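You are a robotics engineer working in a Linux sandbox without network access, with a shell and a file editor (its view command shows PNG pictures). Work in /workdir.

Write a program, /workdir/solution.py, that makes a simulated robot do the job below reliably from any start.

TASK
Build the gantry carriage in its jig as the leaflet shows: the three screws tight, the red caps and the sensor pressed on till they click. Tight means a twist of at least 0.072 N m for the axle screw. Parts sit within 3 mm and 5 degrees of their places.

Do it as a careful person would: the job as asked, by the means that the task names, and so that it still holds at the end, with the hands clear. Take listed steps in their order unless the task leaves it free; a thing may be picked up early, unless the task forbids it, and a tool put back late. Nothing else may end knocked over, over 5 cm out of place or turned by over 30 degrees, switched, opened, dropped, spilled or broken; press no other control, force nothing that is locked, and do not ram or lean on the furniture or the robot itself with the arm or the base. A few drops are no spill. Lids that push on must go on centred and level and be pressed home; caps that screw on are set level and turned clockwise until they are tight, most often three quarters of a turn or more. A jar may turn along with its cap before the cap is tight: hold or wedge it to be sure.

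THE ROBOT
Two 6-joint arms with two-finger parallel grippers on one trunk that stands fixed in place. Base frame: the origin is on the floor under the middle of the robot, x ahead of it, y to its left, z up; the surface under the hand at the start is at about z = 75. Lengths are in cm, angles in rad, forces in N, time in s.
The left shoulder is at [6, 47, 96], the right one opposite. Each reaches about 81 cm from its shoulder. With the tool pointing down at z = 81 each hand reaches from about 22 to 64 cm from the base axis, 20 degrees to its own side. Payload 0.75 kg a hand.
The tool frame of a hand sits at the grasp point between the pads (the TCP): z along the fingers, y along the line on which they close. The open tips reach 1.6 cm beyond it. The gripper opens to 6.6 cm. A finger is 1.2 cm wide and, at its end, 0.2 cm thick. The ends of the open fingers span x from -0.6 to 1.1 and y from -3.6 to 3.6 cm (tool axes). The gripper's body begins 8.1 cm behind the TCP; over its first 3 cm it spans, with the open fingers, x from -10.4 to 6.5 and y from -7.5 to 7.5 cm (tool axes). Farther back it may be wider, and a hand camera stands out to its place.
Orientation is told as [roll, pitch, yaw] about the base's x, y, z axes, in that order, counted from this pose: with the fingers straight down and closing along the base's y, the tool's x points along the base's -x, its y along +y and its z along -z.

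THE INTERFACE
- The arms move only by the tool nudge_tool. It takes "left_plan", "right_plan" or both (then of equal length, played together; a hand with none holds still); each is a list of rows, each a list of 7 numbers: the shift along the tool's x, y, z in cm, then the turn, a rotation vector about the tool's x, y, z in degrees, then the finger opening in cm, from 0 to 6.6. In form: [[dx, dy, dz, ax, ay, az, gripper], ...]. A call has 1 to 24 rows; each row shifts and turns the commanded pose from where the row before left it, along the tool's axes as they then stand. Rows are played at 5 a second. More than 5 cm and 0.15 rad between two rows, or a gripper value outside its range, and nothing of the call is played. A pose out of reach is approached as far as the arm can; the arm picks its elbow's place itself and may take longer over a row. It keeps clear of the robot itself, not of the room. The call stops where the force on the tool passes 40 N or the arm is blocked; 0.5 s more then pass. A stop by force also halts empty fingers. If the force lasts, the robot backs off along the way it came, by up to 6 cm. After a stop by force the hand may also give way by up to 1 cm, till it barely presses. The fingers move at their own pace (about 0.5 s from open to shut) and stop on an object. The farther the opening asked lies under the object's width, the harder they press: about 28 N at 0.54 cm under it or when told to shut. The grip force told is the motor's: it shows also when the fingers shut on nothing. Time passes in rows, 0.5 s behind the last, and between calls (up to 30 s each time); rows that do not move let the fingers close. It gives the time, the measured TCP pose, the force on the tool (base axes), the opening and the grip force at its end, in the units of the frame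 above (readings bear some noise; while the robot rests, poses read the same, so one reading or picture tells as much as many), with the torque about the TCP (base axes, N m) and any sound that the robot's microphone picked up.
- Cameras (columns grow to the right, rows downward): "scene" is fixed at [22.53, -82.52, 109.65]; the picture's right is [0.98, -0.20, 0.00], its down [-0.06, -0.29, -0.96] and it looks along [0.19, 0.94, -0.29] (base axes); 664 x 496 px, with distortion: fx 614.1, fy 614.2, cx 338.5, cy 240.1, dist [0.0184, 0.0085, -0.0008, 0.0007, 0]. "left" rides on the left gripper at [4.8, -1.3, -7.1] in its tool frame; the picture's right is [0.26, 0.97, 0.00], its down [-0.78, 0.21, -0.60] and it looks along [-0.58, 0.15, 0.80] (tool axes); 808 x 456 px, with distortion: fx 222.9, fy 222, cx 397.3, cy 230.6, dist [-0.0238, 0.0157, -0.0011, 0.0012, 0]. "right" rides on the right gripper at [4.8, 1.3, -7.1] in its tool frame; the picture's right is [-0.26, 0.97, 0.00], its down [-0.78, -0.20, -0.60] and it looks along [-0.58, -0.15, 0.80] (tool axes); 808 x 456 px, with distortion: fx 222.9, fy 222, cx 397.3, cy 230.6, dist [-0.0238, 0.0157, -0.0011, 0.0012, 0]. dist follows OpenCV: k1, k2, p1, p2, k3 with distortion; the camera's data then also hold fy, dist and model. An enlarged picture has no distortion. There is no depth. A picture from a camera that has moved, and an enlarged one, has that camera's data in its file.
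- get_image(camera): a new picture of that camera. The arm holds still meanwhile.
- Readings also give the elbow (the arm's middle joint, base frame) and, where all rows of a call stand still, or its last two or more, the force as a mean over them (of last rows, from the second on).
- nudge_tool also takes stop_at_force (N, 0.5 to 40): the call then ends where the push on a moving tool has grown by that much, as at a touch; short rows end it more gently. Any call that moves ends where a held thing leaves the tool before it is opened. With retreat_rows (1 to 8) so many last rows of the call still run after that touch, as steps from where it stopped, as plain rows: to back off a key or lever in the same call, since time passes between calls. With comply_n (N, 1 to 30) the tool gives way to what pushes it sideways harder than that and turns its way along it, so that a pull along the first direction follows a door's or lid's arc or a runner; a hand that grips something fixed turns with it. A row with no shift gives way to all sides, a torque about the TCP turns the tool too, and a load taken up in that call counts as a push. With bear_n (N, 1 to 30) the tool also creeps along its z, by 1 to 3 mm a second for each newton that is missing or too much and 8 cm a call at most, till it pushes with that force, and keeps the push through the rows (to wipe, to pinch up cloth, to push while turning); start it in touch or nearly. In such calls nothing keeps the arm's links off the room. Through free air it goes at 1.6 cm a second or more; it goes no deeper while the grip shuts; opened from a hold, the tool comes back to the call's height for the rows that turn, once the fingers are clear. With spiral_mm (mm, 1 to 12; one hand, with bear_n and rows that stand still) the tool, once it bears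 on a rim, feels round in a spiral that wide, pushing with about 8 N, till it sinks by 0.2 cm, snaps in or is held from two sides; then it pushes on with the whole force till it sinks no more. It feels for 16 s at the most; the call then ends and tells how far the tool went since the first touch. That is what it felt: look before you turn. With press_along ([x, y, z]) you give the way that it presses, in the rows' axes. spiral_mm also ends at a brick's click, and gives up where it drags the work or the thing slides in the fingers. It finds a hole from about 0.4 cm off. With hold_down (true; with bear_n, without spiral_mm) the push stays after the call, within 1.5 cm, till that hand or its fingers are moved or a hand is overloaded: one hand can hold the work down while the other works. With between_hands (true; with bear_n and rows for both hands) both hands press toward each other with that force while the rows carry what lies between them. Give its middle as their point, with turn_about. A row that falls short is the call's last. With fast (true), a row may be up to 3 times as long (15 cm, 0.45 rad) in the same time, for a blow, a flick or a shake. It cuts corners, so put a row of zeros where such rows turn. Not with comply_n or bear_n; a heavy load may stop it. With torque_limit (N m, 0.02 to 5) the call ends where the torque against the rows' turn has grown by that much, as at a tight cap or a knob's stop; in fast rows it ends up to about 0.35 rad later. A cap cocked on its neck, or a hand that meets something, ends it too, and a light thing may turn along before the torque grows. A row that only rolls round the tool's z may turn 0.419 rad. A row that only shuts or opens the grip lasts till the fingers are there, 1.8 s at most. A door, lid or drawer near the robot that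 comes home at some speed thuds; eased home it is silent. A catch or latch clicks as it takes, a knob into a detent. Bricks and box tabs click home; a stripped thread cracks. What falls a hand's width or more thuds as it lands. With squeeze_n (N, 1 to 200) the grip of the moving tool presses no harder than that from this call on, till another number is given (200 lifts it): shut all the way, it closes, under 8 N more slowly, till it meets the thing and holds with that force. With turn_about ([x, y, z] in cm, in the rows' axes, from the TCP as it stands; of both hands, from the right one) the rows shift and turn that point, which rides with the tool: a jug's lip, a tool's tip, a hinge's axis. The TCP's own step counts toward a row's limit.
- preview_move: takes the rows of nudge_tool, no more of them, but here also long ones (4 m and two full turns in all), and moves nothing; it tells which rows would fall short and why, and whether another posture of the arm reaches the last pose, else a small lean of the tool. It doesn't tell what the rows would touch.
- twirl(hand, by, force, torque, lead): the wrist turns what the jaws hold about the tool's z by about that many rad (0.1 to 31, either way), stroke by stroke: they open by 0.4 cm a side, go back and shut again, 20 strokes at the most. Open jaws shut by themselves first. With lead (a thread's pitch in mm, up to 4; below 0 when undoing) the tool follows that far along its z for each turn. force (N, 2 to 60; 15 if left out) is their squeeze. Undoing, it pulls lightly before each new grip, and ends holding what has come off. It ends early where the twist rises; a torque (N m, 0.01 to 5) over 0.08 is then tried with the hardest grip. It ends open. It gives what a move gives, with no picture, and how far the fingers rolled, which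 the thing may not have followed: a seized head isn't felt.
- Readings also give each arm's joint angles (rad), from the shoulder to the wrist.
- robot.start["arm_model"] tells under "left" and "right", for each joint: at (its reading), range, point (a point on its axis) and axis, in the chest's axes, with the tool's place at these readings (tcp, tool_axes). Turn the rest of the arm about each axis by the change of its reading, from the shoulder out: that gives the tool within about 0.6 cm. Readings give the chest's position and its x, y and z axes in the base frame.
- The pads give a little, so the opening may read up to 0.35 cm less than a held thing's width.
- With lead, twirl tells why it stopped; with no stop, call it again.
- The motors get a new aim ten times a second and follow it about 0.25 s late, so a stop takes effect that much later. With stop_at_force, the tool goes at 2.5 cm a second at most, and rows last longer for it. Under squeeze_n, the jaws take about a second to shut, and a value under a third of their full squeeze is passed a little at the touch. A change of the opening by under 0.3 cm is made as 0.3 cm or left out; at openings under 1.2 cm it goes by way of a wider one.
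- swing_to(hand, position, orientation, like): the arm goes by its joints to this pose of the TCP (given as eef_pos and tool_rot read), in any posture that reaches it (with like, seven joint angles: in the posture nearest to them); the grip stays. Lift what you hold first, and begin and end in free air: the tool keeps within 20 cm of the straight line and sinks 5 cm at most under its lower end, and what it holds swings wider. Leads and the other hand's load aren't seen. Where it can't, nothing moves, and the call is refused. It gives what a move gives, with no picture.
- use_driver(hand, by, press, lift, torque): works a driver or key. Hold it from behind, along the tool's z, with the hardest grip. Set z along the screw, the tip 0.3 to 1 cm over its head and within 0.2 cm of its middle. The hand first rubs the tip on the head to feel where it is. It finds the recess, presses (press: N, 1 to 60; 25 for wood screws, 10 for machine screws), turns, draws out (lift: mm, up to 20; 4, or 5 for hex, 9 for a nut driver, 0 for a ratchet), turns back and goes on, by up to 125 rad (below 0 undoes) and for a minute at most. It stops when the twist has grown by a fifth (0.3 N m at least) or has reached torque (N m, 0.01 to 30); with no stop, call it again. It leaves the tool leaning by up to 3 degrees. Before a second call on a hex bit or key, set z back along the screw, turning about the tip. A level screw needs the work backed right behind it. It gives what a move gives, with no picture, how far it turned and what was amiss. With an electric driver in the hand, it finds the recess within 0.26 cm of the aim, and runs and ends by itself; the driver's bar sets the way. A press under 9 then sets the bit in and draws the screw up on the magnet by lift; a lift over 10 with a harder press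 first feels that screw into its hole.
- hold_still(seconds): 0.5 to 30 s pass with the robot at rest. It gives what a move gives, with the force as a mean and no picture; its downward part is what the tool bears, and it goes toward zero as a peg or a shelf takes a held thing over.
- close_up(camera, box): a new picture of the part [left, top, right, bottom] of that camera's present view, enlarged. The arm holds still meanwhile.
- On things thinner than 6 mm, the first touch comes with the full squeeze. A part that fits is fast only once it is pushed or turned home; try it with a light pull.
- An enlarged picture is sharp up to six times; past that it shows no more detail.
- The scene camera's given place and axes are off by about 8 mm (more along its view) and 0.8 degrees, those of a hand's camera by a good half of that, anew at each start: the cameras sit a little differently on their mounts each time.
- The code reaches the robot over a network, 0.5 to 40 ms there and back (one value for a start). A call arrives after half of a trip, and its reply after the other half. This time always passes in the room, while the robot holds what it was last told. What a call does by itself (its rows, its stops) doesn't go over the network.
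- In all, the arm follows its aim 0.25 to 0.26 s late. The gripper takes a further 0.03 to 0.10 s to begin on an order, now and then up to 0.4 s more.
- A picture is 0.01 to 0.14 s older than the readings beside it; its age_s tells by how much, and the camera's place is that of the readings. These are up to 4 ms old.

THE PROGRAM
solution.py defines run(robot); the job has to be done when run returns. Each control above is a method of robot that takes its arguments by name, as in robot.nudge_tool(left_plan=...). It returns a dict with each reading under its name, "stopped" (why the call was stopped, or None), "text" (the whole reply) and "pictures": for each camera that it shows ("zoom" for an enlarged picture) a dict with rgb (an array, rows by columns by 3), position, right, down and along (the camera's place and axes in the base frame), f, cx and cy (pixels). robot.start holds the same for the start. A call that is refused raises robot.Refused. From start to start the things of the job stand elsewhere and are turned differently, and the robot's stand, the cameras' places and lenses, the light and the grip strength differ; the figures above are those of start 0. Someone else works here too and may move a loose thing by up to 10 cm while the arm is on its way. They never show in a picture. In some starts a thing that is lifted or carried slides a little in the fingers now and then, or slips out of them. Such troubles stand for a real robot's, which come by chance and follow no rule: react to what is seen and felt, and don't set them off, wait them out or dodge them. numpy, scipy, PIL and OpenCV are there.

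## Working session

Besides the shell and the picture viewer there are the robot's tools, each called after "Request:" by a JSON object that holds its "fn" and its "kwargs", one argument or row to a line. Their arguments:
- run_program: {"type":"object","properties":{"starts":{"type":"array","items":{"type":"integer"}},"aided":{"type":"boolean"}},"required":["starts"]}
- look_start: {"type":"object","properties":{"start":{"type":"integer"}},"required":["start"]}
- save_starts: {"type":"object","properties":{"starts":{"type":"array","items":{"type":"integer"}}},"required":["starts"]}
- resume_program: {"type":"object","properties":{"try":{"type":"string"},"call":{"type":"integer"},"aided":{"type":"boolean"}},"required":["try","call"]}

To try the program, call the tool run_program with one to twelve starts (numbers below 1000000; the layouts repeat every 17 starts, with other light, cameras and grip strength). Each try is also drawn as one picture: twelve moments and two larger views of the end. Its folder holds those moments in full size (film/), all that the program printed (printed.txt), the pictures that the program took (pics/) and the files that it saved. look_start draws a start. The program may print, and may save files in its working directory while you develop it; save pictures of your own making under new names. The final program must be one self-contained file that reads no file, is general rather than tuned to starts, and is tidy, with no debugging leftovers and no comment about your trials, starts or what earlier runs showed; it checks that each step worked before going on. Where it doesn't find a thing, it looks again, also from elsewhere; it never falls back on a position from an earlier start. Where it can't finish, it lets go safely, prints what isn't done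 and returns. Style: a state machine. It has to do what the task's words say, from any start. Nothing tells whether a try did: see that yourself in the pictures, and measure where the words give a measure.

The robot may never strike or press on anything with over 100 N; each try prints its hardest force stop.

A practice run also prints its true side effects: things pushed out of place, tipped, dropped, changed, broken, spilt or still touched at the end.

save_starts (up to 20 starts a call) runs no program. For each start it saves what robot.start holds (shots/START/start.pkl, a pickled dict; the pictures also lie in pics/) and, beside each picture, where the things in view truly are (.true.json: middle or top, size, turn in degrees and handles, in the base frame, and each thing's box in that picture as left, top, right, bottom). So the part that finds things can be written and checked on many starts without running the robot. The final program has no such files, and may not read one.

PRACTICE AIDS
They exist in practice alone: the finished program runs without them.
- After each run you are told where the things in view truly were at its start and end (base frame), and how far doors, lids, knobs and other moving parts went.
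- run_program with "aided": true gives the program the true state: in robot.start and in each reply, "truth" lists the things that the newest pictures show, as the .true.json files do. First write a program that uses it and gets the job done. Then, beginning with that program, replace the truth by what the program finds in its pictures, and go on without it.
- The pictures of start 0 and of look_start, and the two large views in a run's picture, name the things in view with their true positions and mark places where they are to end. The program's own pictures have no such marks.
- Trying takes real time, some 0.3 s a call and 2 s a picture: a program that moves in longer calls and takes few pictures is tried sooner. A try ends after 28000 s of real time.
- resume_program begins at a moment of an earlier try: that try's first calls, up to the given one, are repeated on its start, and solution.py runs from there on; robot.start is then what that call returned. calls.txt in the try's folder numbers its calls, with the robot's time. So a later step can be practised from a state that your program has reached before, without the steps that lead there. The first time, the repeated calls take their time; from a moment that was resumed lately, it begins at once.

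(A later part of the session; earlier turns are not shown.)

```bash
cd /workdir/dev; cat src/10_geometry.py src/20_shapes.py src/25_kinds.py
```

```text
"""Builds the gantry carriage in its jig, step by step as the leaflet shows.

The hands first survey the bench and calibrate themselves on the jig. Every part then goes through
one state machine: find it, plan a grasp, pick it, fit it and inspect the result. Parts that lie
the wrong way up or out of the fitting hand's reach are set down once more on the way.
Lengths are in cm, angles in rad, forces in N. A pose is a 4 x 4 matrix.
"""
import itertools
from collections import Counter
from contextlib import suppress
from dataclasses import dataclass, field, replace
from enum import Enum, auto
from functools import cached_property, partial

import cv2
import numpy as np
from scipy import ndimage
from scipy.optimize import least_squares, minimize
from scipy.spatial import ConvexHull
from scipy.spatial.transform import Rotation

deg = np.radians
norm = np.linalg.norm
UP = np.array([0.0, 0.0, 1.0])
BENCH_TOP = 75.0
SCENE = lambda *a: None  # DEV


class Trouble(Exception):
    """A step did not work out; the state machine decides what to try next."""


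class NoWay(Trouble):
    """A hand cannot go where it should, and has stayed where it was."""


# ------------------------------------------------------------------------------------------ poses

def turn(axis, angle):
    """Pose that turns about coordinate axis 0, 1 or 2; an array of angles gives an array of poses."""
    angle = np.asarray(angle, float)
    pose = np.tile(np.eye(4), angle.shape + (1, 1))
    i, j = (axis + 1) % 3, (axis + 2) % 3
    pose[..., i, i] = pose[..., j, j] = np.cos(angle)
    pose[..., j, i] = np.sin(angle)
    pose[..., i, j] = -np.sin(angle)
    return pose


def shift(offset):
    offset = np.asarray(offset, float)
    pose = np.tile(np.eye(4), offset.shape[:-1] + (1, 1))
    pose[..., :3, 3] = offset
    return pose


def origin(pose):
    return pose[..., :3, 3]


def moved_to(pose, point):
    return shift(point - origin(pose)) @ pose


def lifted(pose, height):
    return shift(np.multiply.outer(height, UP)) @ pose


def invert(pose):
    return np.linalg.inv(pose)


def apply(pose, points):
    """Points carried by a pose; with an array of poses, a row of points for each."""
    points = np.asarray(points, float)
    carried = points @ np.swapaxes(pose[..., :3, :3], -1, -2)
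    return carried + (origin(pose) if points.ndim == 1 else origin(pose)[..., None, :])


def from_twist(twist):
    """Pose from a rotation vector followed by a shift."""
    pose = shift(twist[3:])
    pose[:3, :3] = Rotation.from_rotvec(twist[:3]).as_matrix()
    return pose


def to_twist(pose):
    return np.concatenate([Rotation.from_matrix(pose[..., :3, :3]).as_rotvec(), origin(pose)], -1)


def heading(vector):
    return np.arctan2(vector[..., 1], vector[..., 0])


def angle_between(a, b):
    return np.arctan2(norm(np.cross(a, b), axis=-1), (a * b).sum(-1))


def spread(angles, lengths):
    """Standard deviations of a twist: three angles in degrees and three lengths."""
    return np.r_[deg(np.broadcast_to(angles, 3)), np.broadcast_to(lengths, 3)]


def spiral(attempt):
    """Level offsets that spread out evenly from nothing, about a millimetre apart."""
    return 0.1 * np.sqrt(max(attempt, 0)) * np.array([np.cos(2.4 * attempt), np.sin(2.4 * attempt), 0])


def pointing(yaw, pitch=0.0, roll=0.0):
    """Tool attitude: fingers down, swung forward by pitch about the closing line, turned by yaw."""
    return turn(2, yaw) @ turn(0, roll) @ turn(1, np.pi - np.asarray(pitch))


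# ------------------------------------------------------------------------------------- kinematics

class Linkage:
    """The six joints of one arm. The side is +1 for the left arm and -1 for the right."""
    UPPER, CRANK, FORE, HAND = np.hypot(30.0, 6.0), np.arctan2(6.0, 30.0), 30.0, 19.97
    LOWEST, HIGHEST = np.array([[-1.2, -1.5, 0.45, -2.88, 0.17, -2.88], [1.6, 1.195, 2.75, 2.88, 2.08, 2.88]])
    EASY_RANGE = np.array([[-1.0, -1.4, 1.12, -0.8, 0.63, -2.73], [1.4, 1.06, 2.25, 0.8, 1.78, 2.73]])

    def __init__(self, side):
        self.sign = -side
        self.shoulder = np.array([6.0, 47.0 * side, 96.0])

    def frames(self, q):
        """The frame behind each joint, then that of the tool."""
        q = np.moveaxis(np.asarray(q), -1, 0)
        waist = shift(self.shoulder) @ turn(2, self.sign * q[0])
        upper = waist @ turn(1, q[1])
        fore = upper @ shift([6.0, 0.0, 30.0]) @ turn(1, q[2])
        wrist = fore @ shift(self.FORE * UP) @ turn(2, self.sign * q[3])
        bent = wrist @ turn(1, q[4])
        rolled = bent @ turn(2, self.sign * q[5])
        return waist, upper, fore, wrist, bent, rolled, rolled @ shift(self.HAND * UP)

    def pose(self, q):
        return self.frames(q)[-1]

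    def steps(self, postures):
        """The twists from each posture's tool pose to the next, in the tool's axes."""
        poses = self.pose(postures)
        return to_twist(invert(poses[:-1]) @ poses[1:])

    def jacobian(self, q, point):
        """How the joints turn the tool (rows 0 to 2) and move a point riding on it (rows 3 to 5)."""
        frames = self.frames(q)[:6]
        axes = np.array([f[:3, k] * (self.sign if k == 2 else 1) for f, k in zip(frames, (2, 1, 1, 2, 1, 2))])
        return np.vstack([axes.T, np.cross(axes, point - origin(np.array(frames))).T])

    def solve(self, pose):
        """Joint angles for a pose, or NaN where the arm is too short."""
        wrist = origin(pose) - self.HAND * pose[..., :3, 2] - self.shoulder
        cosine = ((wrist ** 2).sum(-1) - self.UPPER ** 2 - self.FORE ** 2) / (2 * self.UPPER * self.FORE)
        bend = np.arccos(np.where(abs(cosine) < 1, cosine, np.nan))
        lean = (np.arctan2(norm(wrist[..., :2], axis=-1), wrist[..., 2])
                - np.arctan2(self.FORE * np.sin(bend), self.UPPER + self.FORE * np.cos(bend)))
        rest = turn(1, -lean - bend) @ turn(2, -heading(wrist)) @ pose
        return np.stack([self.sign * heading(wrist), lean - self.CRANK, bend + self.CRANK,
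                         self.sign * heading(rest[..., :3, 2]), np.arccos(np.clip(rest[..., 2, 2], -1, 1)),
                         self.sign * np.arctan2(rest[..., 2, 1], -rest[..., 2, 0])], -1)

    def raised(self, q, height):
        """The posture with the tool so much higher, leaning outward where the arm would be too short."""
        pose = self.pose(q)
        outward = turn(2, heading(origin(pose) - self.shoulder))
        leans = outward @ turn(1, -deg(np.arange(40))) @ invert(outward)
        postures = self.solve(moved_to(leans @ pose, origin(pose) + height * UP))
        return postures[np.argmax(postures[:, 2] > min(q[2], self.LOWEST[2]) - 0.01)]

    def strain(self, q):
        """How awkward a posture is: small when easy, infinite when out of range."""
        with np.errstate(invalid='ignore'):
            inside = ((self.LOWEST < q) & (q < self.HIGHEST)).all(-1)
        tight = (q - np.clip(q, *self.EASY_RANGE)) ** 2 @ [25, 100, 10, 1.4, 11, 22]
        return np.where(inside, tight + 0.05 * q[..., 5] ** 2, np.inf)

    def load(self, q):
        """Rough torque of the arm's own weight about each joint, in N m."""
        elbow, wrist, tool = (origin(self.frames(q)[k]) for k in (2, 3, 6))
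        torque = np.zeros(6)
        for point, weight, joints in (((self.shoulder + elbow) / 2, 8, 2), ((elbow + wrist) / 2, 8, 3),
                                      (0.6 * wrist + 0.4 * tool, 9, 6)):
            torque[:joints] -= weight * self.jacobian(q, point)[5, :joints] / 100
        return torque


# ----------------------------------------------------------------------------------------- shapes

# Colour step from the outside to the inside of an edge; 'any' takes a step of whatever colour.
EDGE_COLOURS = dict(purple=(0, -0.9, 0.9), warm=(0.7, 0, -0.7), red=(0.8, -0.8, 0), blue=(0, -0.8, 0.8),
                    light=(0.35, 0.35, 0.35), dark=(-0.35, -0.35, -0.35), any=(0, 0, 0))


def circle(radius, z, centre=(0, 0), corners=32):
    a = np.arange(corners) * 2 * np.pi / corners
    return np.c_[centre[0] + radius * np.cos(a), centre[1] + radius * np.sin(a), np.full(corners, z)]


def oblong(length, width, z, radius=0.0, centre=(0, 0)):
    arc = np.linspace(0, np.pi / 2, 5 if radius else 1)
    corners = [np.c_[sx * (length / 2 - radius) + radius * np.cos(arc + k * np.pi / 2),
                     sy * (width / 2 - radius) + radius * np.sin(arc + k * np.pi / 2)]
               for k, (sx, sy) in enumerate(((1, 1), (-1, 1), (-1, -1), (1, -1)))]
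    return np.c_[np.vstack(corners) + centre, np.full(4 * len(arc), z)]


def lathe(profile, centre=(0, 0), corners=32):
    return np.vstack([circle(radius, z, centre, corners) for radius, z in profile])


def slab(length, width, bottom, top, radius=0.0, bevel=0.0, centre=(0, 0)):
    levels = ((bevel, bottom), (0, bottom + bevel), (0, top - bevel), (bevel, top))
    return np.unique(np.vstack([oblong(length - 2 * inset, width - 2 * inset, z, max(radius - inset, 0), centre)
                                for inset, z in levels]), axis=0)


def rounded_bar(width, bottom, top, radius):
    return np.vstack([oblong(*2 * [width - 2 * radius * (1 - np.cos(a))], z, max(radius * np.cos(a), 1e-3))
                      for a in np.linspace(0, np.pi / 2, 4)
                      for z in (bottom + radius * (1 - np.sin(a)), top - radius * (1 - np.sin(a)))])


class Shape:
    """Convex solids and flat outlines on them, each with the colour step that shows at its edges.

    A bore is a prism along z, given by its corners, that can be seen through. The solids of a plain shape do not
    stand out against each other. Blur tells how far an edge may show beside its place.
    """

    def __init__(self, solids, outlines=(), bore=None, plain=False, blur=0.01):
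        self.bore, self.plain, self.blur = bore, plain, blur
        self.solids = [points for points, _ in solids]
        self.points = np.vstack(self.solids)
        self.planes, edges = [], []
        for points, colour in solids:
            hull = ConvexHull(points)
            self.planes.append(np.unique(hull.equations.round(5), axis=0))
            normals = hull.equations[:, :3]
            for face, k in itertools.product(range(len(normals) if colour else 0), range(3)):
                other = hull.neighbors[face, k]
                if other > face and normals[face] @ normals[other] < 0.99999:
                    ends = points[np.delete(hull.simplices[face], k)]
                    edges.append([*ends, normals[face], normals[other], normals[face] + normals[other],
                                  EDGE_COLOURS[colour]])
        for points, colour in outlines:
            following = np.roll(points, -1, 0)
            normal = np.cross(points, following).sum(0)
            normal /= norm(normal)
            edges += [[a, b, normal, np.zeros(3), np.cross(b - a, normal), EDGE_COLOURS[colour]]
                      for a, b in zip(points, following)]
        edges = np.array(edges, float).reshape(-1, 6, 3).transpose(1, 0, 2)
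        self.start, self.end, self.face, self.other_face, self.outward, self.colour = edges

    @cached_property
    def surface(self):
        """Points on the solids, so close together that no post slips between them."""
        corners = np.vstack([solid[ConvexHull(solid).simplices] for solid in self.solids])
        points = np.linspace(corners, np.roll(corners, 1, 1), 20).reshape(-1, 3)
        points = points[points[:, 2].argsort()]
        return points[np.unique((points / (0.8, 0.8, 2.0)).round(), axis=0, return_index=True)[1]]

    def hides(self, eye, points, margin=-0.015):
        """Which of the points lie behind one of the solids, grown by the margin."""
        hidden = np.zeros(len(points), bool)
        for planes in self.planes:
            slope = (points - eye) @ planes[:, :3].T
            crossing = (margin - planes[:, :3] @ eye - planes[:, 3]) / np.where(abs(slope) < 1e-9, 1e-9, slope)
            enter, leave = np.where(slope < 0, crossing, 0).max(1), np.where(slope >= 0, crossing, 9).min(1)
            hidden |= (enter < leave) & (enter < 1 - 0.12 / norm(points - eye, axis=1))
        if self.bore is not None:
            mouth = points + (eye - points) * ((self.bore[0, 2] - points[:, 2]) / (eye[2] - points[:, 2]))[:, None]
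            sides = ConvexHull(self.bore[:, :2]).equations
            hidden &= (np.stack([mouth, points])[..., :2] @ sides[:, :2].T + sides[:, 2]).max((0, 2)) > 0.002
        return hidden

    def visible_edges(self, eye, gap):
        """Edge points an angle apart as seen from the eye, with their direction, outward side and colour."""
        sight = eye - (self.start + self.end) / 2
        distance = norm(sight, axis=1)
        grazing = 0.12 * distance * ~self.other_face.any(1)
        shown = np.flatnonzero(((self.face * sight).sum(1) > grazing) != ((self.other_face * sight).sum(1) > 0))
        along = self.end - self.start
        lengths = (norm(np.cross(along, sight), axis=1) / distance ** 2)[shown]
        marks = np.arange(gap / 2, lengths.sum(), gap)
        k = np.searchsorted(np.cumsum(lengths), marks)
        edge = shown[k]
        points = self.end[edge] - ((np.cumsum(lengths)[k] - marks) / lengths[k])[:, None] * along[edge]
        keep = ~self.hides(eye, points)
        if self.plain:
            keep &= ~(self.other_face[edge].any(1) & self.hides(eye, 2 * (points + 0.1 * self.outward[edge]) - eye))
        return points[keep], along[edge][keep], self.outward[edge][keep], self.colour[edge][keep]


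def tube(shape, bore, corners=32, outlines=()):
    """A hollow part as it shows against any background, with both rims of its bore, which tell its tilt."""
    rims = [circle(bore, z, corners=corners) for z in (0.08, shape.points[:, 2].max() - 0.08)]
    return Shape([(solid, 'any') for solid in shape.solids], [(rim, 'any') for rim in rims] + list(outlines), rims[1])


# The jig's frame lies on the bench under its middle, with x towards the pair of posts.
POSTS = ((3.6, 4.2), (3.6, -4.2), (-3.6, 0.0))
BASE_TOP, POST_TOP = 1.35, 4.5
PINS, STUD = ((-2.0, 3.8), (-2.0, -3.8)), (3.8, 0.0)
PLATE_TOP, PIN_FOOT, PIN_TOP, STUD_TOP = 0.6, 0.8, 3.1, 1.3

JIG = Shape([(slab(14.4, 16.4, 0, 0.57, 0.6, 0.04), 'dark'), (slab(11, 13, 0.57, BASE_TOP, 0.75, 0.05), None)]
            + [(slab(*size, 0.57, 1.2, 0, 0.1, (sx * x, sy * y)), 'warm')
               for size, x, y in (((0.8, 2.0), 5.93, 4.7), ((2.0, 0.8), 3.7, 6.93)) for sx in (1, -1) for sy in (1, -1)]
            + [(lathe([(0.5, BASE_TOP), (0.5, POST_TOP - 0.1), (0.4, POST_TOP)], post), 'any') for post in POSTS],
            [(oblong(11, 13, BASE_TOP, 0.75), 'purple'), (oblong(1.1, 4.4, BASE_TOP + 0.01, 0, (0.6, 0)), 'light')])
JIG_BASE, JIG_TOP = (Shape([(solid, None) for solid in solids]) for solids in (JIG.solids[:1], JIG.solids[1:]))

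ROUND_SPACER_SHAPE = Shape([(lathe([(0.74, 0), (0.8, 0.06), (0.8, 0.94), (0.74, 1)]), None)],
                           [(circle(0.8, 0.945), 'light'), (circle(0.52, 0.92), 'dark')])
HEX_SPACER_SHAPE = Shape([(lathe([(0.92, 0), (0.98, 0.05), (0.98, 0.95), (0.92, 1)], corners=6), None)],
                         [(circle(0.98, 0.955, corners=6), 'warm'), (circle(0.52, 0.92, corners=6), 'dark')])
BEARING = [(circle(1.15, 1.1), 'dark'), (circle(0.73, 1.1), 'light')]
WHEEL_SHAPE = Shape([(lathe([(1.61, 0), (1.95, 0.3), (1.95, 0.8), (1.61, 1.1)]), 'light')], BEARING)
PLATE_SHAPE = Shape([(slab(10.4, 12.4, 0, PLATE_TOP, 0.7, 0.04), None),
               (slab(2.4, 3.6, 0.5, 2.6, 0.25, 0.1, (0.2, 0)), 'dark'), (slab(0.7, 1.3, 0.55, STUD_TOP, 0, 0.08, STUD), 'warm')]
              + [(lathe(profile, pin), 'any') for pin in PINS for profile in (
                  [(0.4, PIN_FOOT), (0.4, PIN_TOP - 0.12), (0.28, PIN_TOP)], [(0.6, PLATE_TOP), (0.6, PIN_FOOT)])],
              [(oblong(10.3, 12.3, PLATE_TOP, 0.65), 'light')] + [(circle(0.35, PLATE_TOP, post), 'any') for post in POSTS])
SCREW_LENGTH, SCREW_TRAVEL = 1.6, 0.5
RIM_ONLY = (0.45, 0.725)  # openings at which the fingers have caught only the rim of its head
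SHANK, HEAD = [(0.18, 0), (0.25, 0.1), (0.25, 1.2)], [(0.455, 1.2), (0.455, 1.41), (0.435, 1.53), (0.365, 1.6)]
SCREW_SHAPE = Shape([(lathe(profile, corners=16), 'any') for profile in (SHANK, HEAD)],
                    [(circle(radius, 1.6, corners=16), 'any') for radius in (0.275, 0.365)])
SCREW_RINGS = lathe(SHANK + HEAD + [(0.275, 1.601), (0.01, 1.601)], corners=16).reshape(-1, 16, 3)
SCREW_FACETS = np.stack([SCREW_RINGS[:-1], np.roll(SCREW_RINGS[:-1], -1, 1), np.roll(SCREW_RINGS[1:], -1, 1),
                         SCREW_RINGS[1:]], 2).reshape(-1, 4, 3)
IDLER_SHAPE = Shape([(lathe([(1.2, 0), (1.2, 0.1), (1.05, 0.2)]), 'blue'), (lathe([(1.05, 0.2), (1.05, 1.2)]), None),
               (lathe([(1.05, 1.2), (1.2, 1.3), (1.2, 1.4)]), 'blue')], [(circle(0.5, 1.4), 'dark')])
CAP_SHAPE = Shape([(lathe([(0.67, 0), (0.7, 0.03), (0.7, 0.98), (0.58, 1.1)]), 'red')])
SENSOR_SHAPE = Shape([(slab(1.56, 2.76, 0, 0.98, 0, 0.05), 'dark')]
                     + [(slab(1.56, 0.87, 0.93, 2.16, 0, 0.05, (0, y)), 'dark') for y in (0.945, -0.945)],
                     [(circle(0.14, 2.17, (0, y), 12), 'red') for y in (0.945, -0.945)], plain=True, blur=0.06)

# The electric driver's frame lies at its tip. The red end of its bar points along -x.
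DRIVER_SHAPE = Shape([(lathe([(0.07, 0), (0.29, 0.72), (0.29, 2.35)]), 'any'), (lathe([(0.33, 2.31), (0.33, 8.62)]), 'any'),
                      (lathe([(0.79, 8.55), (1.43, 9.28), (1.43, 11.17)]), 'dark'),
                      (slab(3.06, 0.78, 9.68, 10.6, 0, 0.04, (-1.53, 0)), 'red'), (rounded_bar(4.17, 11.07, 21.85, 0.6), 'warm')])

# The stand with its two drivers and the screw bar are fitted beside the jig.
STAND_TOP, STAND_PLACE, DRIVER_PLACE = 7.0, shift([12.0, -25.0, 0]), shift([0.1, 4.3, 0.9])
STAND_BLOCK = Shape([(slab(6.9, 19, 0, STAND_TOP), None)])
STAND_SHAPE = Shape([(solid, None) for solid in (
    STAND_BLOCK.points, slab(3.7, 3.9, 12, 22.4, centre=(-0.3, 4.25)), slab(6.6, 0.9, 12, 13, centre=(-0.3, 4.25)),
    lathe([(1.3, 10), (1.3, 12)], (-0.1, 4.2), 12), lathe([(1.4, 10), (1.4, 19.3)], (0, -4), 12))])
BAR_SHAPE = Shape([(slab(3.2, 12.5, 0, 1.7), None), (slab(2, 15.6, 0, 0.3), None)])
JIG_FITTINGS = ((STAND_SHAPE, STAND_PLACE), (BAR_SHAPE, shift([3.0, -20.5, 0])))

TIP = np.array([0.38, 0.0, 1.65])  # middle between the ends of the fingers, in the tool frame
TIP_HALF_WIDTH = 0.49


def finger_section(depth, opening):
    """Corners of one finger's cross-section, so far behind its end."""
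    taper = min(depth, 7.5)
    xs = (TIP[0] - TIP_HALF_WIDTH - 0.36 * taper, TIP[0] + TIP_HALF_WIDTH + 0.2 * taper)
    ys = (opening / 2 + 0.097 * taper, opening / 2 + min(0.16 + 0.447 * depth, 3.0))
    return np.array([(x, y, TIP[2] - depth) for x in xs for y in ys])


def fingers(opening, length=9.5):
    finger = np.vstack([finger_section(min(depth, length), opening) for depth in (0, 6.4, 9.5)])
    return Shape([(finger, 'dark'), (finger * [1, -1, 1], 'dark')])


# ------------------------------------------------------------------------------------------ parts

@dataclass
class Grasp:
    """A pose of the tool in a part's frame, the part's width there and what speaks against it.

    A rough grasp does not hold the part in a known way, and serves only to carry it elsewhere.
    """
    pose: np.ndarray
    width: float
    cost: float
    rough: bool = False

    def holds(self, opening):
        return (0.12 if self.rough else self.width - 0.45) < opening < self.width + 0.2


def pinches(centre, width, reach, pitches, yaws=(0,), offsets=(0,)):
    """Grasps whose fingertips go so far beyond a point of the part, from several directions (degrees)."""
    return [Grasp(shift(centre) @ pointing(deg(yaw), deg(pitch)) @ shift([offset, 0, reach] - TIP), width, abs(offset))
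            for yaw, pitch, offset in itertools.product(yaws, pitches, offsets)]


@dataclass(eq=False)
class Kind:
    """A sort of part. Its frame lies in the middle of its underside, as it sits in the carriage."""
    name: str
    shape: Shape
    colour: str
    folds: int  # how often it looks the same in a turn about its axis
    grasps: list
    tips: tuple = (0,)  # the ways it is found lying, in degrees about its y axis
    rests: tuple = (0,)  # the ways it may be set down; from nearly upright it rights itself
    close_shape: Shape = None  # what shows of it from close by, off the mat
    clicks: bool = False
    least_score: float = 0.62  # how well a picture must match for it to count as found

    def __post_init__(self):
        self.close_shape = self.close_shape or self.shape
        self.symmetries = turn(2, np.arange(self.folds) * 2 * np.pi / self.folds)
        self.middle = self.shape.points[:, 2].max() / 2 * UP
        self.radius = norm(self.shape.points - self.middle, axis=1).max()

    def lying(self, place, yaw, tip):
        """Its pose with the middle over a place on the bench."""
        pose = turn(1, deg(tip)) @ shift(-self.middle)
        return shift(place - apply(pose, self.shape.points)[:, 2].min() * UP) @ turn(2, yaw) @ pose

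    def settled(self, pose, level):
        """How it comes to lie on the bench from about this pose."""
        tip = min(self.tips, key=lambda tip: abs(deg(tip) - angle_between(pose[:3, 2], UP)))
        yaw = heading(pose[:3, 2]) if tip else heading(pose[:3, 1]) - np.pi / 2
        return self.lying(np.r_[apply(pose, self.middle)[:2], level], yaw, tip)

    def guesses(self, place, yaw):
        """The ways it may lie at a place, of which the first has this yaw."""
        turns = {SCREW: 12, SENSOR: 20}.get(self) or {ROUND: 1, 6: 3}.get(self.folds, 8)
        yaws = yaw + np.arange(turns) * 2 * np.pi / turns / (6 if self.folds == 6 else 1)
        return [self.lying(place, yaw, tip) for yaw in yaws for tip in self.tips]


ROUND = 24
LEANS = range(-45, 46, 5)
ROUND_SPACER = Kind('round spacer', ROUND_SPACER_SHAPE, 'grey', ROUND, pinches((0, 0, 0.62), 1.6, 0.27, LEANS),
                    close_shape=tube(ROUND_SPACER_SHAPE, 0.52))
HEX_SPACER = Kind('hexagon spacer', HEX_SPACER_SHAPE, 'yellow', 6, pinches((0, 0, 0.62), 1.7, 0.27, LEANS),
                  close_shape=tube(HEX_SPACER_SHAPE, 0.52, 6))
WHEEL = Kind('guide wheel', WHEEL_SHAPE, 'grey', ROUND, pinches((0, 0, 0.6), 3.9, 0.32, LEANS),
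             close_shape=tube(WHEEL_SHAPE, 0.52, outlines=BEARING))
PLATE = Kind('tool plate', PLATE_SHAPE, 'grey', 1, pinches((0.2, 0, 1.65), 3.6, 0.6, LEANS, (0, 180))
             + pinches((0.2, 0, 1.65), 2.4, 0.6, LEANS, (90, 270)))
SCREW = Kind('axle screw', SCREW_SHAPE, 'grey', ROUND,
             pinches((0, 0, 1.34), 0.9, 0.22, range(-110, 111, 5), offsets=(-0.16, 0, 0.16)), (78, 115), (78,))
IDLER = Kind('belt idler', IDLER_SHAPE, 'blue', ROUND, pinches((0, 0, 0.9), 2.4, 0.4, LEANS),
             close_shape=tube(IDLER_SHAPE, 0.42))
CAP = Kind('idler cap', CAP_SHAPE, 'red', ROUND, pinches((0, 0, 0.7), 1.4, 0.3, LEANS), clicks=True)
SENSOR = Kind('home sensor', SENSOR_SHAPE, 'black', 2, pinches((0, 0, 1.2), 2.8, 0.35, range(-120, 121, 10))
              + [Grasp(shift([0, y, 1.1]) @ turn(1, deg(side)) @ grasp.pose, 2.2, 0.5) for y in (-0.85, 0.85)
                 for side in (-90, 90) for grasp in pinches((0, 0, 0), 2.2, 0.3, LEANS, (90, 270))], (90, 0), (90, 0, 20),
              clicks=True, least_score=0.45)
# The driver is held from the side with the camera on top, which lets the right hand reach every screw and see the tip.
DRIVER_GRIP, DRIVER_WEIGHT = 16.3, 3.0
DRIVER = Kind('electric driver', DRIVER_SHAPE, 'orange', 1,
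              [Grasp(shift([0.6, 0, DRIVER_GRIP]) @ pointing(0, np.pi / 2) @ turn(2, np.pi) @ shift(-TIP), 4.2, 0.0)])
KINDS = (ROUND_SPACER, HEX_SPACER, WHEEL, PLATE, SCREW, IDLER, CAP, SENSOR)


@dataclass(eq=False)
class Part:
    kind: Kind
    pose: np.ndarray
    fitted: bool = False
    credit: float = 1.0  # how sure it is that there is such a part
    failed_grasps: list = field(default_factory=list)  # tool poses

    @property
    def middle(self):
        return apply(self.pose, self.kind.middle)
```

```bash
cd /workdir/dev; cat src/30_pictures.py src/40_hand.py
```

```text
# --------------------------------------------------------------------------------------- pictures

@dataclass
class Match:
    """Where a shape was found in a picture, the share of its edges that showed, and the fit's covariance."""
    pose: np.ndarray
    score: float
    covariance: np.ndarray = None


def bulk(mask, radius):
    """The parts of a mask that a disc of this radius sweeps inside it, and a little more. It may jut out of the picture."""
    rim = int(radius) + 1
    core = cv2.distanceTransform(np.pad(mask.astype(np.uint8), rim, 'edge'), cv2.DIST_L2, 5) > radius
    return cv2.distanceTransform((~core).astype(np.uint8), cv2.DIST_L2, 5)[rim:-rim, rim:-rim] < 1.05 * radius + 2


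class Picture:
    """A picture of a hand's camera, placed in the room by that hand's present calibration."""

    def __init__(self, hand, data):
        self.hand, self.joints, self.opening = hand, hand.joints, hand.opening
        self.data = data  # DEV
        self.rgb = cv2.GaussianBlur(data['rgb'].astype(np.float32), (0, 0), 0.8)
        self.size = np.array(self.rgb.shape[1::-1])
        self.focal = np.array([data['f'], data.get('fy', data['f'])], float)
        self.centre = np.array([data['cx'], data['cy']], float)
        self.distortion = np.array(data.get('dist', np.zeros(5)), float)
        self.calibration = None

    @property
    def tool(self):
        if self.calibration is not self.hand.calibration:
            self.calibration = self.hand.calibration
            self.tool_pose = self.hand.true_pose(self.joints)
        return self.tool_pose

    @property
    def camera(self):
        return self.tool @ self.hand.mount()

    def pixels(self, points):
        local = apply(invert(self.camera), points)
        x, y = np.moveaxis(local[..., :2] / np.maximum(local[..., 2:], 0.01), -1, 0)
        k1, k2, p1, p2, _ = self.distortion
        r2 = np.minimum(x * x + y * y, 6)
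        gain = 1 + k1 * r2 + k2 * r2 * r2
        return np.stack([x * gain + 2 * p1 * x * y + p2 * (r2 + 2 * x * x),
                         y * gain + 2 * p2 * x * y + p1 * (r2 + 2 * y * y)], -1) * self.focal + self.centre

    def on_level(self, pixels, z):
        """Where the rays of these pixels meet the level z."""
        lens = np.array([[self.focal[0], 0, self.centre[0]], [0, self.focal[1], self.centre[1]], [0, 0, 1]])
        flat = cv2.undistortPoints(np.asarray(pixels, float).reshape(-1, 1, 2), lens, self.distortion)[:, 0]
        rays = np.c_[flat, np.ones(len(flat))] @ self.camera[:3, :3].T
        eye = origin(self.camera)
        return eye + rays * ((z - eye[2]) / np.minimum(rays[:, 2], -1e-3))[:, None]

    def contains(self, pixels, border=4):
        return ((pixels >= border) & (pixels < self.size - border)).all(-1)

    def sample(self, image, pixels):
        return cv2.remap(image, pixels.astype(np.float32), None, cv2.INTER_LINEAR, borderMode=cv2.BORDER_REPLICATE)

    def screens(self, margin=0.15):
        """The hand's own fingers, as things that hide edges."""
        return [(fingers(self.opening), self.tool, margin)]

    def silhouette(self, things, grow=0):
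        """The mask of these shapes, each given with its pose."""
        mask = np.zeros(self.rgb.shape[:2], np.uint8)
        for shape, pose, *_ in things:
            for solid in shape.solids:
                corners, ahead = self.pixels(apply(pose, solid)), apply(invert(self.camera) @ pose, solid)[:, 2].min() > 0.5
                if ahead or self.contains(corners, -200).any():
                    cv2.fillConvexPoly(mask, cv2.convexHull(np.clip(corners, -2e4, 2e4).round().astype(np.int32)), 1)
        return cv2.dilate(mask, np.ones((2 * grow + 1,) * 2, np.uint8)) > 0

    @cached_property
    def own_fingers(self):
        return self.silhouette(self.screens(), 6).astype(np.uint8)

    @cached_property
    def tint(self):
        """Red and blue against green, as logarithms."""
        logs = np.log(self.rgb + 6)
        return logs[..., [0, 2]] - logs[..., [1]]

    @cached_property
    def strangeness(self):
        """How far each pixel is from showing the green mat: above 1 it shows something else."""
        green = (self.tint[..., 0] < -0.25) & (abs(self.tint[..., 1] + 0.25) < 0.25)
        if green.sum() < 500:
            return np.full(green.shape, 2, np.float32)
        return np.maximum(norm(self.tint - np.median(self.tint[green], 0), axis=2) / 0.2,
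                          0.3 * np.median(self.rgb[green, 1]) / (self.rgb[..., 1] + 1))

    def slide_onto(self, shape, pose, play, glossy=False, ground=False, hidden=False):
        """Slides a shape over the bench, by so many cm at most, to cover best what is not mat.

        Of a glossy shape only the top counts, for its sides mirror the mat. The mask of further ground counts as mat,
        and that of what is hidden does not count.
        Returns the slide, and the shares of the shape and of its surroundings that then show as mat.
        """
        eye, solids = origin(self.camera), [apply(pose, solid) for solid in shape.solids]
        green = -0.75 - 5 * self.tint[..., 0] if glossy else np.maximum(1.5 - self.strangeness, ground)
        for points in solids if glossy else ():
            points[:, 2] = points[:, 2].max()
        level, cell = solids[0][:, 2].mean(), min(0.05 + 0.01 * np.ptp(shape.points), 0.2)
        shadows = [(eye + (points - eye) * (level - eye[2]) / np.minimum(points[:, 2:] - eye[2], 0.3 * (level - eye[2])))[:, :2]
                   for points in solids]
        corner, reach = np.vstack(shadows).min(0) - 6 * cell, int(play / cell)
        inside = np.zeros((np.ptp(np.vstack(shadows), axis=0) / cell + 13).astype(int), np.float32)
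        for shadow in shadows:
            cv2.fillConvexPoly(inside, cv2.convexHull((16 * (shadow - corner)[:, ::-1] / cell).astype(np.int32)), 1, 8, 4)
        around = cv2.dilate(inside, cv2.getStructuringElement(cv2.MORPH_ELLIPSE, (11, 11))) - inside
        grid = corner + cell * (np.moveaxis(np.indices(np.add(inside.shape, 2 * reach)), 0, -1) - reach)
        pixels = self.pixels(np.insert(grid, 2, level, axis=2))
        shown = (self.contains(pixels, 1) & ~self.sample(self.own_fingers | hidden, pixels).astype(bool)).astype(np.float32)
        mat = shown * np.clip(self.sample(green, pixels), 0, 1)
        slides = cell * (np.moveaxis(np.indices((2 * reach + 1,) * 2), 0, -1) - reach)
        votes = cv2.matchTemplate(shown / 2 - mat, inside / inside.sum() - around / around.sum(), cv2.TM_CCORR)
        best = np.unravel_index((votes - 0.02 * norm(slides, axis=2)).argmax(), votes.shape)
        shares = (cv2.matchTemplate(mat, region, cv2.TM_CCORR)[best] / region.sum() for region in (inside, around))
        return np.r_[slides[best], 0], *shares

    def blobs(self, level, known, sweep):
        """The things on the mat outside the known mask, each with its outline on the bench and its colour's name.

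        With a sweep, regions that hold a disc of so many cm are left out, so that things which touch them show by themselves.
        """
        mask = cv2.morphologyEx((self.strangeness > 1).astype(np.uint8), cv2.MORPH_CLOSE, np.ones((3, 3))) & ~known
        if sweep:
            mask &= ~(self.own_fingers | bulk(mask, sweep * self.focal[0] / (origin(self.camera)[2] - level)))
        _, labels, boxes, _ = cv2.connectedComponentsWithStats(mask)
        for label, (left, top, width, height, area) in enumerate(boxes[1:], 1):
            if area >= 6 and self.contains(np.array([[left, top], [left + width, top + height]]), 2).all():
                rows, columns = np.nonzero(labels[top:top + height, left:left + width] == label)
                outline = cv2.convexHull(np.c_[columns + left, rows + top].astype(np.int32))[:, 0]
                yield self.on_level(outline, level), self.colour_name((rows + top, columns + left))

    def colour_name(self, region):
        """The colour of what is not mat in a region of the picture."""
        colours = self.rgb[region][self.strangeness[region] > 1]
        if not len(colours):
            return None
        red, green, blue = colours.mean(0)
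        tests = dict(red=red > 1.4 * green, blue=blue > 1.6 * red and blue > 1.15 * green, yellow=red > 1.3 * blue,
                     black=np.percentile(colours, 75) < 0.45 * np.median(self.rgb[self.strangeness < 1, 1]), grey=True)
        return next(name for name, passed in tests.items() if passed)

    def edge_points(self, shape, pose, screens):
        """Visible edge points of a shape, with their pixels, outward normals in the picture and colours."""
        eye = origin(self.camera)
        points, along, outward, colours = shape.visible_edges(apply(invert(pose), eye), 4 / self.focal[0])
        pixels = self.pixels(apply(pose, points))
        keep = self.contains(pixels)
        for screen, where, margin in screens:
            keep[keep] = ~screen.hides(apply(invert(where), eye), apply(invert(where) @ pose, points[keep]), margin)
        along, outward = (self.pixels(apply(pose, points + 1e-3 * d)) - pixels for d in (along, outward))
        normals = along[:, ::-1] * [1, -1] / (norm(along, axis=1)[:, None] + 1e-12)
        normals *= np.sign((normals * outward).sum(1))[:, None]
        return points[keep], pixels[keep], normals[keep], colours[keep]

    def edge_strength(self, pixels, normals, colours, reach):
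        """The fitting colour step along each normal, from -reach to +reach pixels."""
        offsets = np.arange(-reach - 1, reach + 2)
        profile = self.sample(self.rgb, pixels[:, None] + offsets[:, None] * normals[:, None])
        step = (profile[:, :-2] - profile[:, 2:]) / 2
        return np.where(colours.any(1)[:, None], (step * colours[:, None]).sum(2), norm(step, axis=2) / 2)

    def nearest_edges(self, pixels, normals, colours, reach):
        """The pixel of the best edge along each normal, and how far it can be trusted."""
        strength = self.edge_strength(pixels, normals, colours, reach)
        offsets = np.arange(1 - reach, reach)
        before, at, after = strength[:, :-2], strength[:, 1:-1], strength[:, 2:]
        peaks = np.maximum(at, 0) * ((at >= before) & (at > after))
        best = np.arange(len(pixels)), (np.sqrt(peaks) * np.exp(-0.8 * (offsets / reach) ** 2)).argmax(1)
        fine = 0.5 * (before - after)[best] / np.minimum((before - 2 * at + after)[best], -1e-6)
        offset = offsets[best[1]] + np.clip(fine, -0.5, 0.5)
        return pixels + offset[:, None] * normals, np.clip((peaks[best] - 2) / 6, 0, 1)

    def best_slide(self, pixels, normals, colours, slide):
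        """The shift of all edge points together, up to so many pixels, that meets most edges."""
        reach = int(1.5 * slide) + 1
        strength = np.sqrt(np.maximum(self.edge_strength(pixels, normals, colours, reach), 0))
        strength = cv2.blur(strength.astype(np.float32), (5, 1))
        steps = np.arange(-slide, slide + 1, max(1, slide // 15))
        shifts = np.stack(np.meshgrid(steps, steps), -1).reshape(-1, 2)
        votes = strength[np.arange(len(pixels)), (shifts @ normals.T).round().astype(int) + reach].mean(1)
        return shifts[votes.argmax()], votes.max()

    def match(self, shape, guess, sigma, screens=(), pivot=None, reach=12, slide=0):
        """Fits a shape to the edges. Sigma tells how far the guess may be off, in the pivot's frame."""
        pivot = guess if pivot is None else pivot
        inside, prior = invert(pivot) @ guess, np.diag(sigma ** -2.0)
        twist, pose = np.zeros(6), guess

        def step(points, normals, misses, weights):
            local = apply(from_twist(twist) @ inside, points)
            moves = [np.cross(axis, local - twist[3:]) for axis in np.eye(3)] + [0 * local + axis for axis in np.eye(3)]
            pixels = self.pixels(apply(pivot, local + 1e-4 * np.array([0 * local] + moves)))
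            slopes = 1e4 * ((pixels[1:] - pixels[0]) * normals).sum(2)
            covariance = invert((slopes * weights) @ slopes.T + prior)
            return covariance @ (slopes @ (weights * misses) - prior @ twist), covariance

        blur = shape.blur * self.focal[0] / norm(origin(guess) - origin(self.camera))
        for span in [0] * bool(slide) + [max(round(reach * k), 3, int(2 + blur)) for k in (1, 1, 0.67, 0.5, 0.33, 0, 0)]:
            points, pixels, normals, colours = self.edge_points(shape, pose, screens)
            if len(points) < 10:
                return Match(guess, 0.0)
            if span:
                targets, trust = self.nearest_edges(pixels, normals, colours, span)
            else:
                targets, trust = pixels + self.best_slide(pixels, normals, colours, slide)[0], 1
            for width in (1.2 * span, 0.8 * span, 0.55 * span) if span else (None,):
                misses = ((targets - self.pixels(apply(pose, points))) * normals).sum(1)
                weights = 0.15 if width is None else np.maximum(1 - (misses / width) ** 2, 0) ** 2 * (3 / width) ** 2
                change, covariance = step(points, normals, misses, trust * weights * min(1, 60 / len(points)))
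                twist = twist + change
                pose = pivot @ from_twist(twist) @ inside
        return Match(pose, float(((abs(misses) < 1 + blur) & (trust > 0.2)).mean()), covariance)

    def best_match(self, shape, guesses, sigma, **options):
        return max((self.match(shape, guess, sigma, **options) for guess in guesses), key=lambda match: match.score)

    def match_screw(self, guesses, screens, jig):
        """Fits a screw on the mat or the jig's dark base. It mirrors them, save where it throws the view upward."""
        middle = self.pixels(apply(guesses[0], SCREW.middle))
        scale = 25 * norm(origin(guesses[0]) - origin(self.camera)) / self.focal[0]  # window pixels per pixel
        window = middle + (np.stack(np.meshgrid(np.arange(100), np.arange(100)), -1) - 50) / scale
        hidden = self.silhouette([*screens, (JIG_TOP, jig)], 3)
        base = self.silhouette([(JIG_BASE, jig)]) & ~hidden
        shine = np.clip(self.strangeness - 0.5, 0, 1)
        if base.any():
            near = ndimage.distance_transform_edt(~base) < 15 / scale
            shine[near] *= np.clip(2.5 * (self.rgb[near, 0] / (np.median(self.rgb[base, 0]) + 1) - 1.25), 0, 1)
        shown = 1 - self.sample((hidden | bulk(shine > 0.5, 17 / scale)).astype(np.float32), window)
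        seen = cv2.GaussianBlur(self.sample(shine, window), (0, 0), 1.2) * shown
        normals = np.cross(SCREW_FACETS[:, 2] - SCREW_FACETS[:, 0], SCREW_FACETS[:, 3] - SCREW_FACETS[:, 1])
        normals /= norm(normals, axis=1)[:, None]
        recess = SCREW_FACETS[:, :, 2].min(1) > 1.6

        def draw(pose):
            view = SCREW.middle - apply(invert(pose), origin(self.camera))
            facing = normals @ view / norm(view)
            rising = (view / norm(view) - 2 * facing[:, None] * normals) @ pose[2, :3]
            shade = np.where(recess, 1, np.clip(0.5 + 2 * rising, 0, 1))
            corners = (16 * (100 + 2 * scale * (self.pixels(apply(pose, SCREW_FACETS)) - middle))).astype(np.int32)
            drawn = np.zeros((200, 200), np.float32)
            for k in np.flatnonzero(facing < 0)[::1 if view[2] < 0 else -1]:
                cv2.fillConvexPoly(drawn, corners[k], float(shade[k]), cv2.LINE_8, 4)
            return cv2.GaussianBlur(drawn, (0, 0), 2.4)[::2, ::2]

        def slid(guess):
            drawn = draw(guess)[22:78, 22:78].copy()
            votes = 2 * cv2.matchTemplate(seen, drawn, cv2.TM_CCORR) - cv2.matchTemplate(shown, drawn ** 2, cv2.TM_CCORR)
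            before, after = self.on_level([middle, middle + (np.array(cv2.minMaxLoc(votes)[3]) - 22) / scale], origin(guess)[2])
            return min(guess, shift(after - before) @ guess, key=difference)

        def difference(pose):
            drawn = draw(pose)
            ends = apply(invert(jig) @ pose, np.outer((0, SCREW_LENGTH), UP))[:, :2]
            tip_on_base, head_on_base = (abs(ends) < JIG_BASE.points.max(0)[:2]).all(1)
            unlikely = head_on_base or tip_on_base != (pose[2, 2] < 0)  # only the base can raise its tip
            wrong = (drawn * shown - seen) ** 2 + 0.4 * (drawn * (1 - shown)) ** 2
            return wrong.sum() / ((drawn ** 2).sum() + (seen ** 2).sum() + 1e-6) + 0.12 * unlikely

        def moved(guess, move):
            pivot = shift(apply(guess, SCREW.middle))
            return pivot @ shift([move[0], move[1], 0]) @ turn(2, move[2]) @ invert(pivot) @ guess

        matches = []
        for guess in sorted(map(slid, guesses), key=difference)[:3]:
            fit = minimize(lambda move: difference(moved(guess, move)), np.zeros(3), method='Nelder-Mead',
                           options=dict(initial_simplex=0.2 * np.eye(4, 3), xatol=0.005, fatol=0.001))
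            matches.append(Match(moved(guess, fit.x), 1 - 1.5 * fit.fun))
        return max(matches, key=lambda match: match.score)


# ------------------------------------------------------------------------------------------ hands

class Friction:
    """Learns where each joint comes to rest beside its aim: a drift, a sag and a dead band that grows with load."""
    SCATTER = 1e-3 * np.array([2.5, 3, 4.5, 3, 4, 4])

    def __init__(self):
        self.state = 1e-3 * np.array([np.zeros(6), [0, 2.4, 2.5, 5, 6, 0], [4.5, 1, 3.5, 2, 3, 5],
                                      [0, 1.7, 1.7, 0, 0, 0]]).T
        self.variance = np.tile(1e-6 * np.diag([6, 0.4, 3, 0.15]), (6, 1, 1))

    @staticmethod
    def causes(load, direction):
        return np.c_[np.ones(6), load, -direction, -direction * abs(load)]

    def offset(self, load, direction):
        return (self.state * self.causes(load, direction)).sum(1)

    def learn(self, load, direction, miss, travel):
        self.variance[:, 0, 0] += 2e-7 + 1e-5 * min(travel, 1)
        for j, causes in enumerate(self.causes(load, direction)):
            if direction[j]:
                gain = self.variance[j] @ causes / (causes @ self.variance[j] @ causes + self.SCATTER[j] ** 2)
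                self.state[j] += gain * np.clip(miss[j], -0.008, 0.008)
                self.variance[j] -= np.outer(gain, causes @ self.variance[j])


class Hand:
    """One arm with its gripper and camera. Its poses are true ones: the readings, corrected by a calibration."""
    OPEN = 6.6
    COMPLIANCE = 1 / np.array([80, 205, 270, 60, 70, 30])  # rad per N m
    # Joint offsets, sag of the joints per N m of load, and the twist of the camera on its mount.
    CALIBRATION_SPREAD = np.r_[np.full(6, deg(2.0)), [1e-5, 2e-3, 2e-3, 4e-3, 4e-3, 1e-5], spread(0.5, 0.4)]

    def __init__(self, robot, name):
        self.robot, self.name = robot, name
        self.side = 1 if name == 'left' else -1
        self.arm = Linkage(self.side)
        self.calibration = np.zeros(18)
        self.friction = Friction()
        self.lens = robot.start['pictures'][name]
        self.nominal_mount = from_twist(np.r_[Rotation.from_matrix(
            [[0.2557 * self.side, -0.7755, -0.5772], [0.9667, 0.2051 * self.side, 0.1527 * self.side],
             [0.0, -0.5971, 0.8022]]).as_rotvec(), 4.8, -1.28 * self.side, -7.15])
        self.grip, self.aim, self.heard_click, self.payload = self.OPEN, None, False, 0.0
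        self.read(robot.start)

    def read(self, reply):
        pose = shift(reply[self.name + '_eef_pos'])
        pose[:3, :3] = Rotation.from_euler('xyz', reply[self.name + '_tool_rot']).as_matrix()
        self.joints = self.arm.solve(pose @ pointing(0))
        self.opening = reply[self.name + '_width']
        self.force = np.array(reply.get(self.name + '_mean force', reply[self.name + '_contact_force']))
        self.heard_click |= any(sound in reply['text'] for sound in ('snap', 'click'))
        self.reply = reply

    def correction(self, joints, calibration=None):
        calibration = self.calibration if calibration is None else calibration
        return calibration[:6] + calibration[6:12] * self.arm.load(joints)

    def true_pose(self, joints):
        return self.arm.pose(joints + self.correction(joints))

    def mount(self, calibration=None):
        return self.nominal_mount @ from_twist((self.calibration if calibration is None else calibration)[12:])

    @property
    def posture(self):
        return self.joints + self.correction(self.joints)

    @property
    def pose(self):
        return self.arm.pose(self.posture)

    def anchor(self, rise=0.0):
        """Gives the arm an absolute aim at its present place, so that later rows start from a known pose."""
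        aim = self.arm.raised(self.resting_aim(), rise)
        pose = self.arm.pose(aim)
        angles = Rotation.from_matrix((pose @ pointing(0))[:3, :3]).as_euler('xyz')
        self.read(self.robot.swing_to(hand=self.name, position=origin(pose).tolist(), orientation=angles.tolist(),
                                      like=np.insert(aim, 2, 0).tolist()))
        self.aim = aim

    def play(self, aims, stride=4.0):
        """Sends the arm through these joint aims."""
        passed = [self.aim]
        for aim in aims:
            steps = self.arm.steps(np.linspace(passed[-1], aim, 21))
            count = 1 + int(20 * max(norm(steps[:, :3], axis=1).max() / 0.14, norm(steps[:, 3:], axis=1).max() / stride))
            passed += list(np.linspace(passed[-1], aim, count + 1)[1:])
        rows = [[*step[3:].tolist(), *np.degrees(step[:3]).tolist(), float(self.grip)]
                for step in self.arm.steps(np.array(passed))]
        for first in range(0, len(rows), 24):
            self.read(self.robot.nudge_tool(**{self.name + '_plan': rows[first:first + 24]}))
            if self.reply['stopped'] or 'out of reach' in self.reply['text']:
                reason, self.aim = self.reply['stopped'] or 'it fell short', self.joints
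                self.anchor(0.5)
                raise Trouble(f'the {self.name} arm was stopped: {reason}')
        self.aim = passed[-1]

    def torques(self, joints, force):
        """What the joints need for a force at the fingertips."""
        return force @ self.arm.jacobian(joints, apply(self.arm.pose(joints), TIP))[3:] / 100

    def lead(self, joints, direction, force=0.0):
        """How far the joints must be aimed beyond their place to get there in this direction and exert a force."""
        return (self.COMPLIANCE * self.torques(joints, force + self.payload * UP)
                - self.friction.offset(self.arm.load(joints), direction))

    def follow(self, postures, push=None, stride=3.5):
        """Goes through true postures, leading each joint by its friction. In touch, give the downward push."""
        aims, first, last, direction = [], self.joints, self.joints, np.zeros(6)
        for posture in postures:
            joints = posture - self.correction(posture - self.correction(posture))
            moves = abs(joints - last) > 2e-4
            direction = np.where(moves, np.sign(joints - last), direction)
            lead = self.lead(joints, direction, -(push or 0) * UP)
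            if not aims and abs(joints - last).max() > 0.03:
                aims.append(last + lead)
            aims.append(joints + lead)
            last = np.where(moves, joints, last)
        self.play(aims, stride)
        if push is None:
            self.friction.learn(self.arm.load(joints), direction, self.joints - joints, norm(joints - first))

    def miss(self, goal, point):
        """The turn and the shift, in base axes, that take a point of the tool to where the goal pose has it."""
        pose = self.pose
        return np.r_[to_twist(goal @ invert(pose))[:3], apply(goal, point) - apply(pose, point)]

    def posture_near(self, goal, point):
        """A posture close to a nearby goal that leaves the sticky big joints alone where the wrist can do."""
        posture, tolerance = self.posture, spread(1.0, (0.04, 0.04, 0.1))
        slopes = self.arm.jacobian(posture, apply(self.pose, point)) / tolerance[:, None]
        wanted = self.miss(goal, point) / tolerance
        options = []
        for big in itertools.product((False, True), repeat=3):
            used = np.array(big + (True,) * 3)
            change = np.zeros(6)
            change[used] = np.linalg.lstsq(slopes[:, used], wanted, rcond=None)[0]
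            options.append((((slopes @ change - wanted) ** 2).sum() + np.dot(big, (0.3, 0.6, 0.4)), posture + change))
        return min(options, key=lambda option: option[0])[1]

    def step_towards(self, goal, point=TIP, push=None):
        self.follow([self.posture_near(goal, point)], push)
        print('      step', 10 * self.miss(goal, point)[3:], np.degrees(self.miss(goal, point)[:3]), push, self.force)  # DEV

    def wobble_towards(self, goal, point, radius, rows=12):
        """Goes to a nearby goal with the wrist circling, which lets a part find its way. Tells how far short it stays."""
        postures = np.linspace(self.posture, self.posture_near(goal, point), rows + 1)[1:]
        phases = np.arange(rows - 1) * 2 * np.pi / 5
        postures[:-1, 3:5] += np.c_[np.cos(phases) / np.sin(self.joints[4]), np.sin(phases)] * radius / self.arm.HAND
        self.follow(postures, push=0)
        print('      wobble', 10 * self.miss(goal, point)[3:], np.degrees(self.miss(goal, point)[:3]), self.force)  # DEV
        return -self.miss(goal, point)[5]

    def settle(self, goal, point=TIP, across=0.04, height=0.1, tries=6, push=None):
        """Brings a point of the tool to where the goal pose has it, within these tolerances if it can."""
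        beyond = np.zeros(3)
        for _ in range(tries):
            miss = self.miss(goal, point)
            astray = abs(miss) >= spread(1.2, (across, across, height))
            if not astray.any():
                return
            self.step_towards(shift(beyond) @ goal, point, push)
            if push is not None:  # friction is not learnt in touch, so aim further while the tool keeps falling short
                left = self.miss(goal, point)[3:]
                beyond = np.clip(beyond + 0.7 * left, -0.3, 0.3) * (astray[3:] & (left * miss[3:] > 0))

    def rise(self, height):
        self.follow([self.arm.raised(self.posture, part) for part in np.linspace(0, height, 5)[1:]], push=0)

    def sink(self, goal, point, beyond):
        """Lowers the tool gently towards a goal until it is held up or so far beyond. Tells how far short it stays."""
        height, last = -self.miss(goal, point)[5], np.inf
        while -beyond < height < last - 0.06:
            self.step_towards(lifted(goal, height - 0.25), point, push=5)
            height, last = -self.miss(goal, point)[5], height
        return height

    def resting_aim(self):
        """The middle of each joint's dead band, where it does not creep."""
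        return self.joints + self.lead(self.joints, np.zeros(6))

    def rest(self):
        self.play([self.resting_aim()])

    def bear(self, force, rows=1):
        """Pushes with the fingertips from where they are, building the force up over so many rows."""
        torque = self.torques(self.joints, force)
        direction = np.where(abs(torque) > 0.013 * norm(force) + 0.08, np.sign(torque), 0)
        self.play(np.linspace(self.aim, self.joints + self.lead(self.joints, direction, force), rows + 1)[1:])

    def push_home(self, pushes):
        """Pushes down harder and harder until a click is heard."""
        with suppress(Trouble):
            for push in pushes:
                if not self.heard_click:
                    self.bear(-push * UP, rows=3)
                    print('    push', push, self.force, self.heard_click)  # DEV
        self.anchor()

    def set_fingers(self, opening):
        self.grip = opening
        self.play([self.aim])

    def look(self):
        return Picture(self, self.robot.get_image(camera=self.name)['pictures'][self.name])

    def zoom(self, points):
        """An enlarged picture that holds these points."""
        wide = Picture(self, self.lens)
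        pixels = np.clip(wide.pixels(np.reshape(points, (-1, 3))), 0, wide.size)
        half = wide.size * np.clip((np.ptp(pixels, axis=0) / wide.size).max() / 2, 1 / 12, 1 / 2)
        middle = np.clip((pixels.min(0) + pixels.max(0)) / 2, half, wide.size - half)
        box = np.r_[middle - half, middle + half].round().astype(int).tolist()
        return Picture(self, self.robot.close_up(camera=self.name, box=box)['pictures']['zoom'])
```

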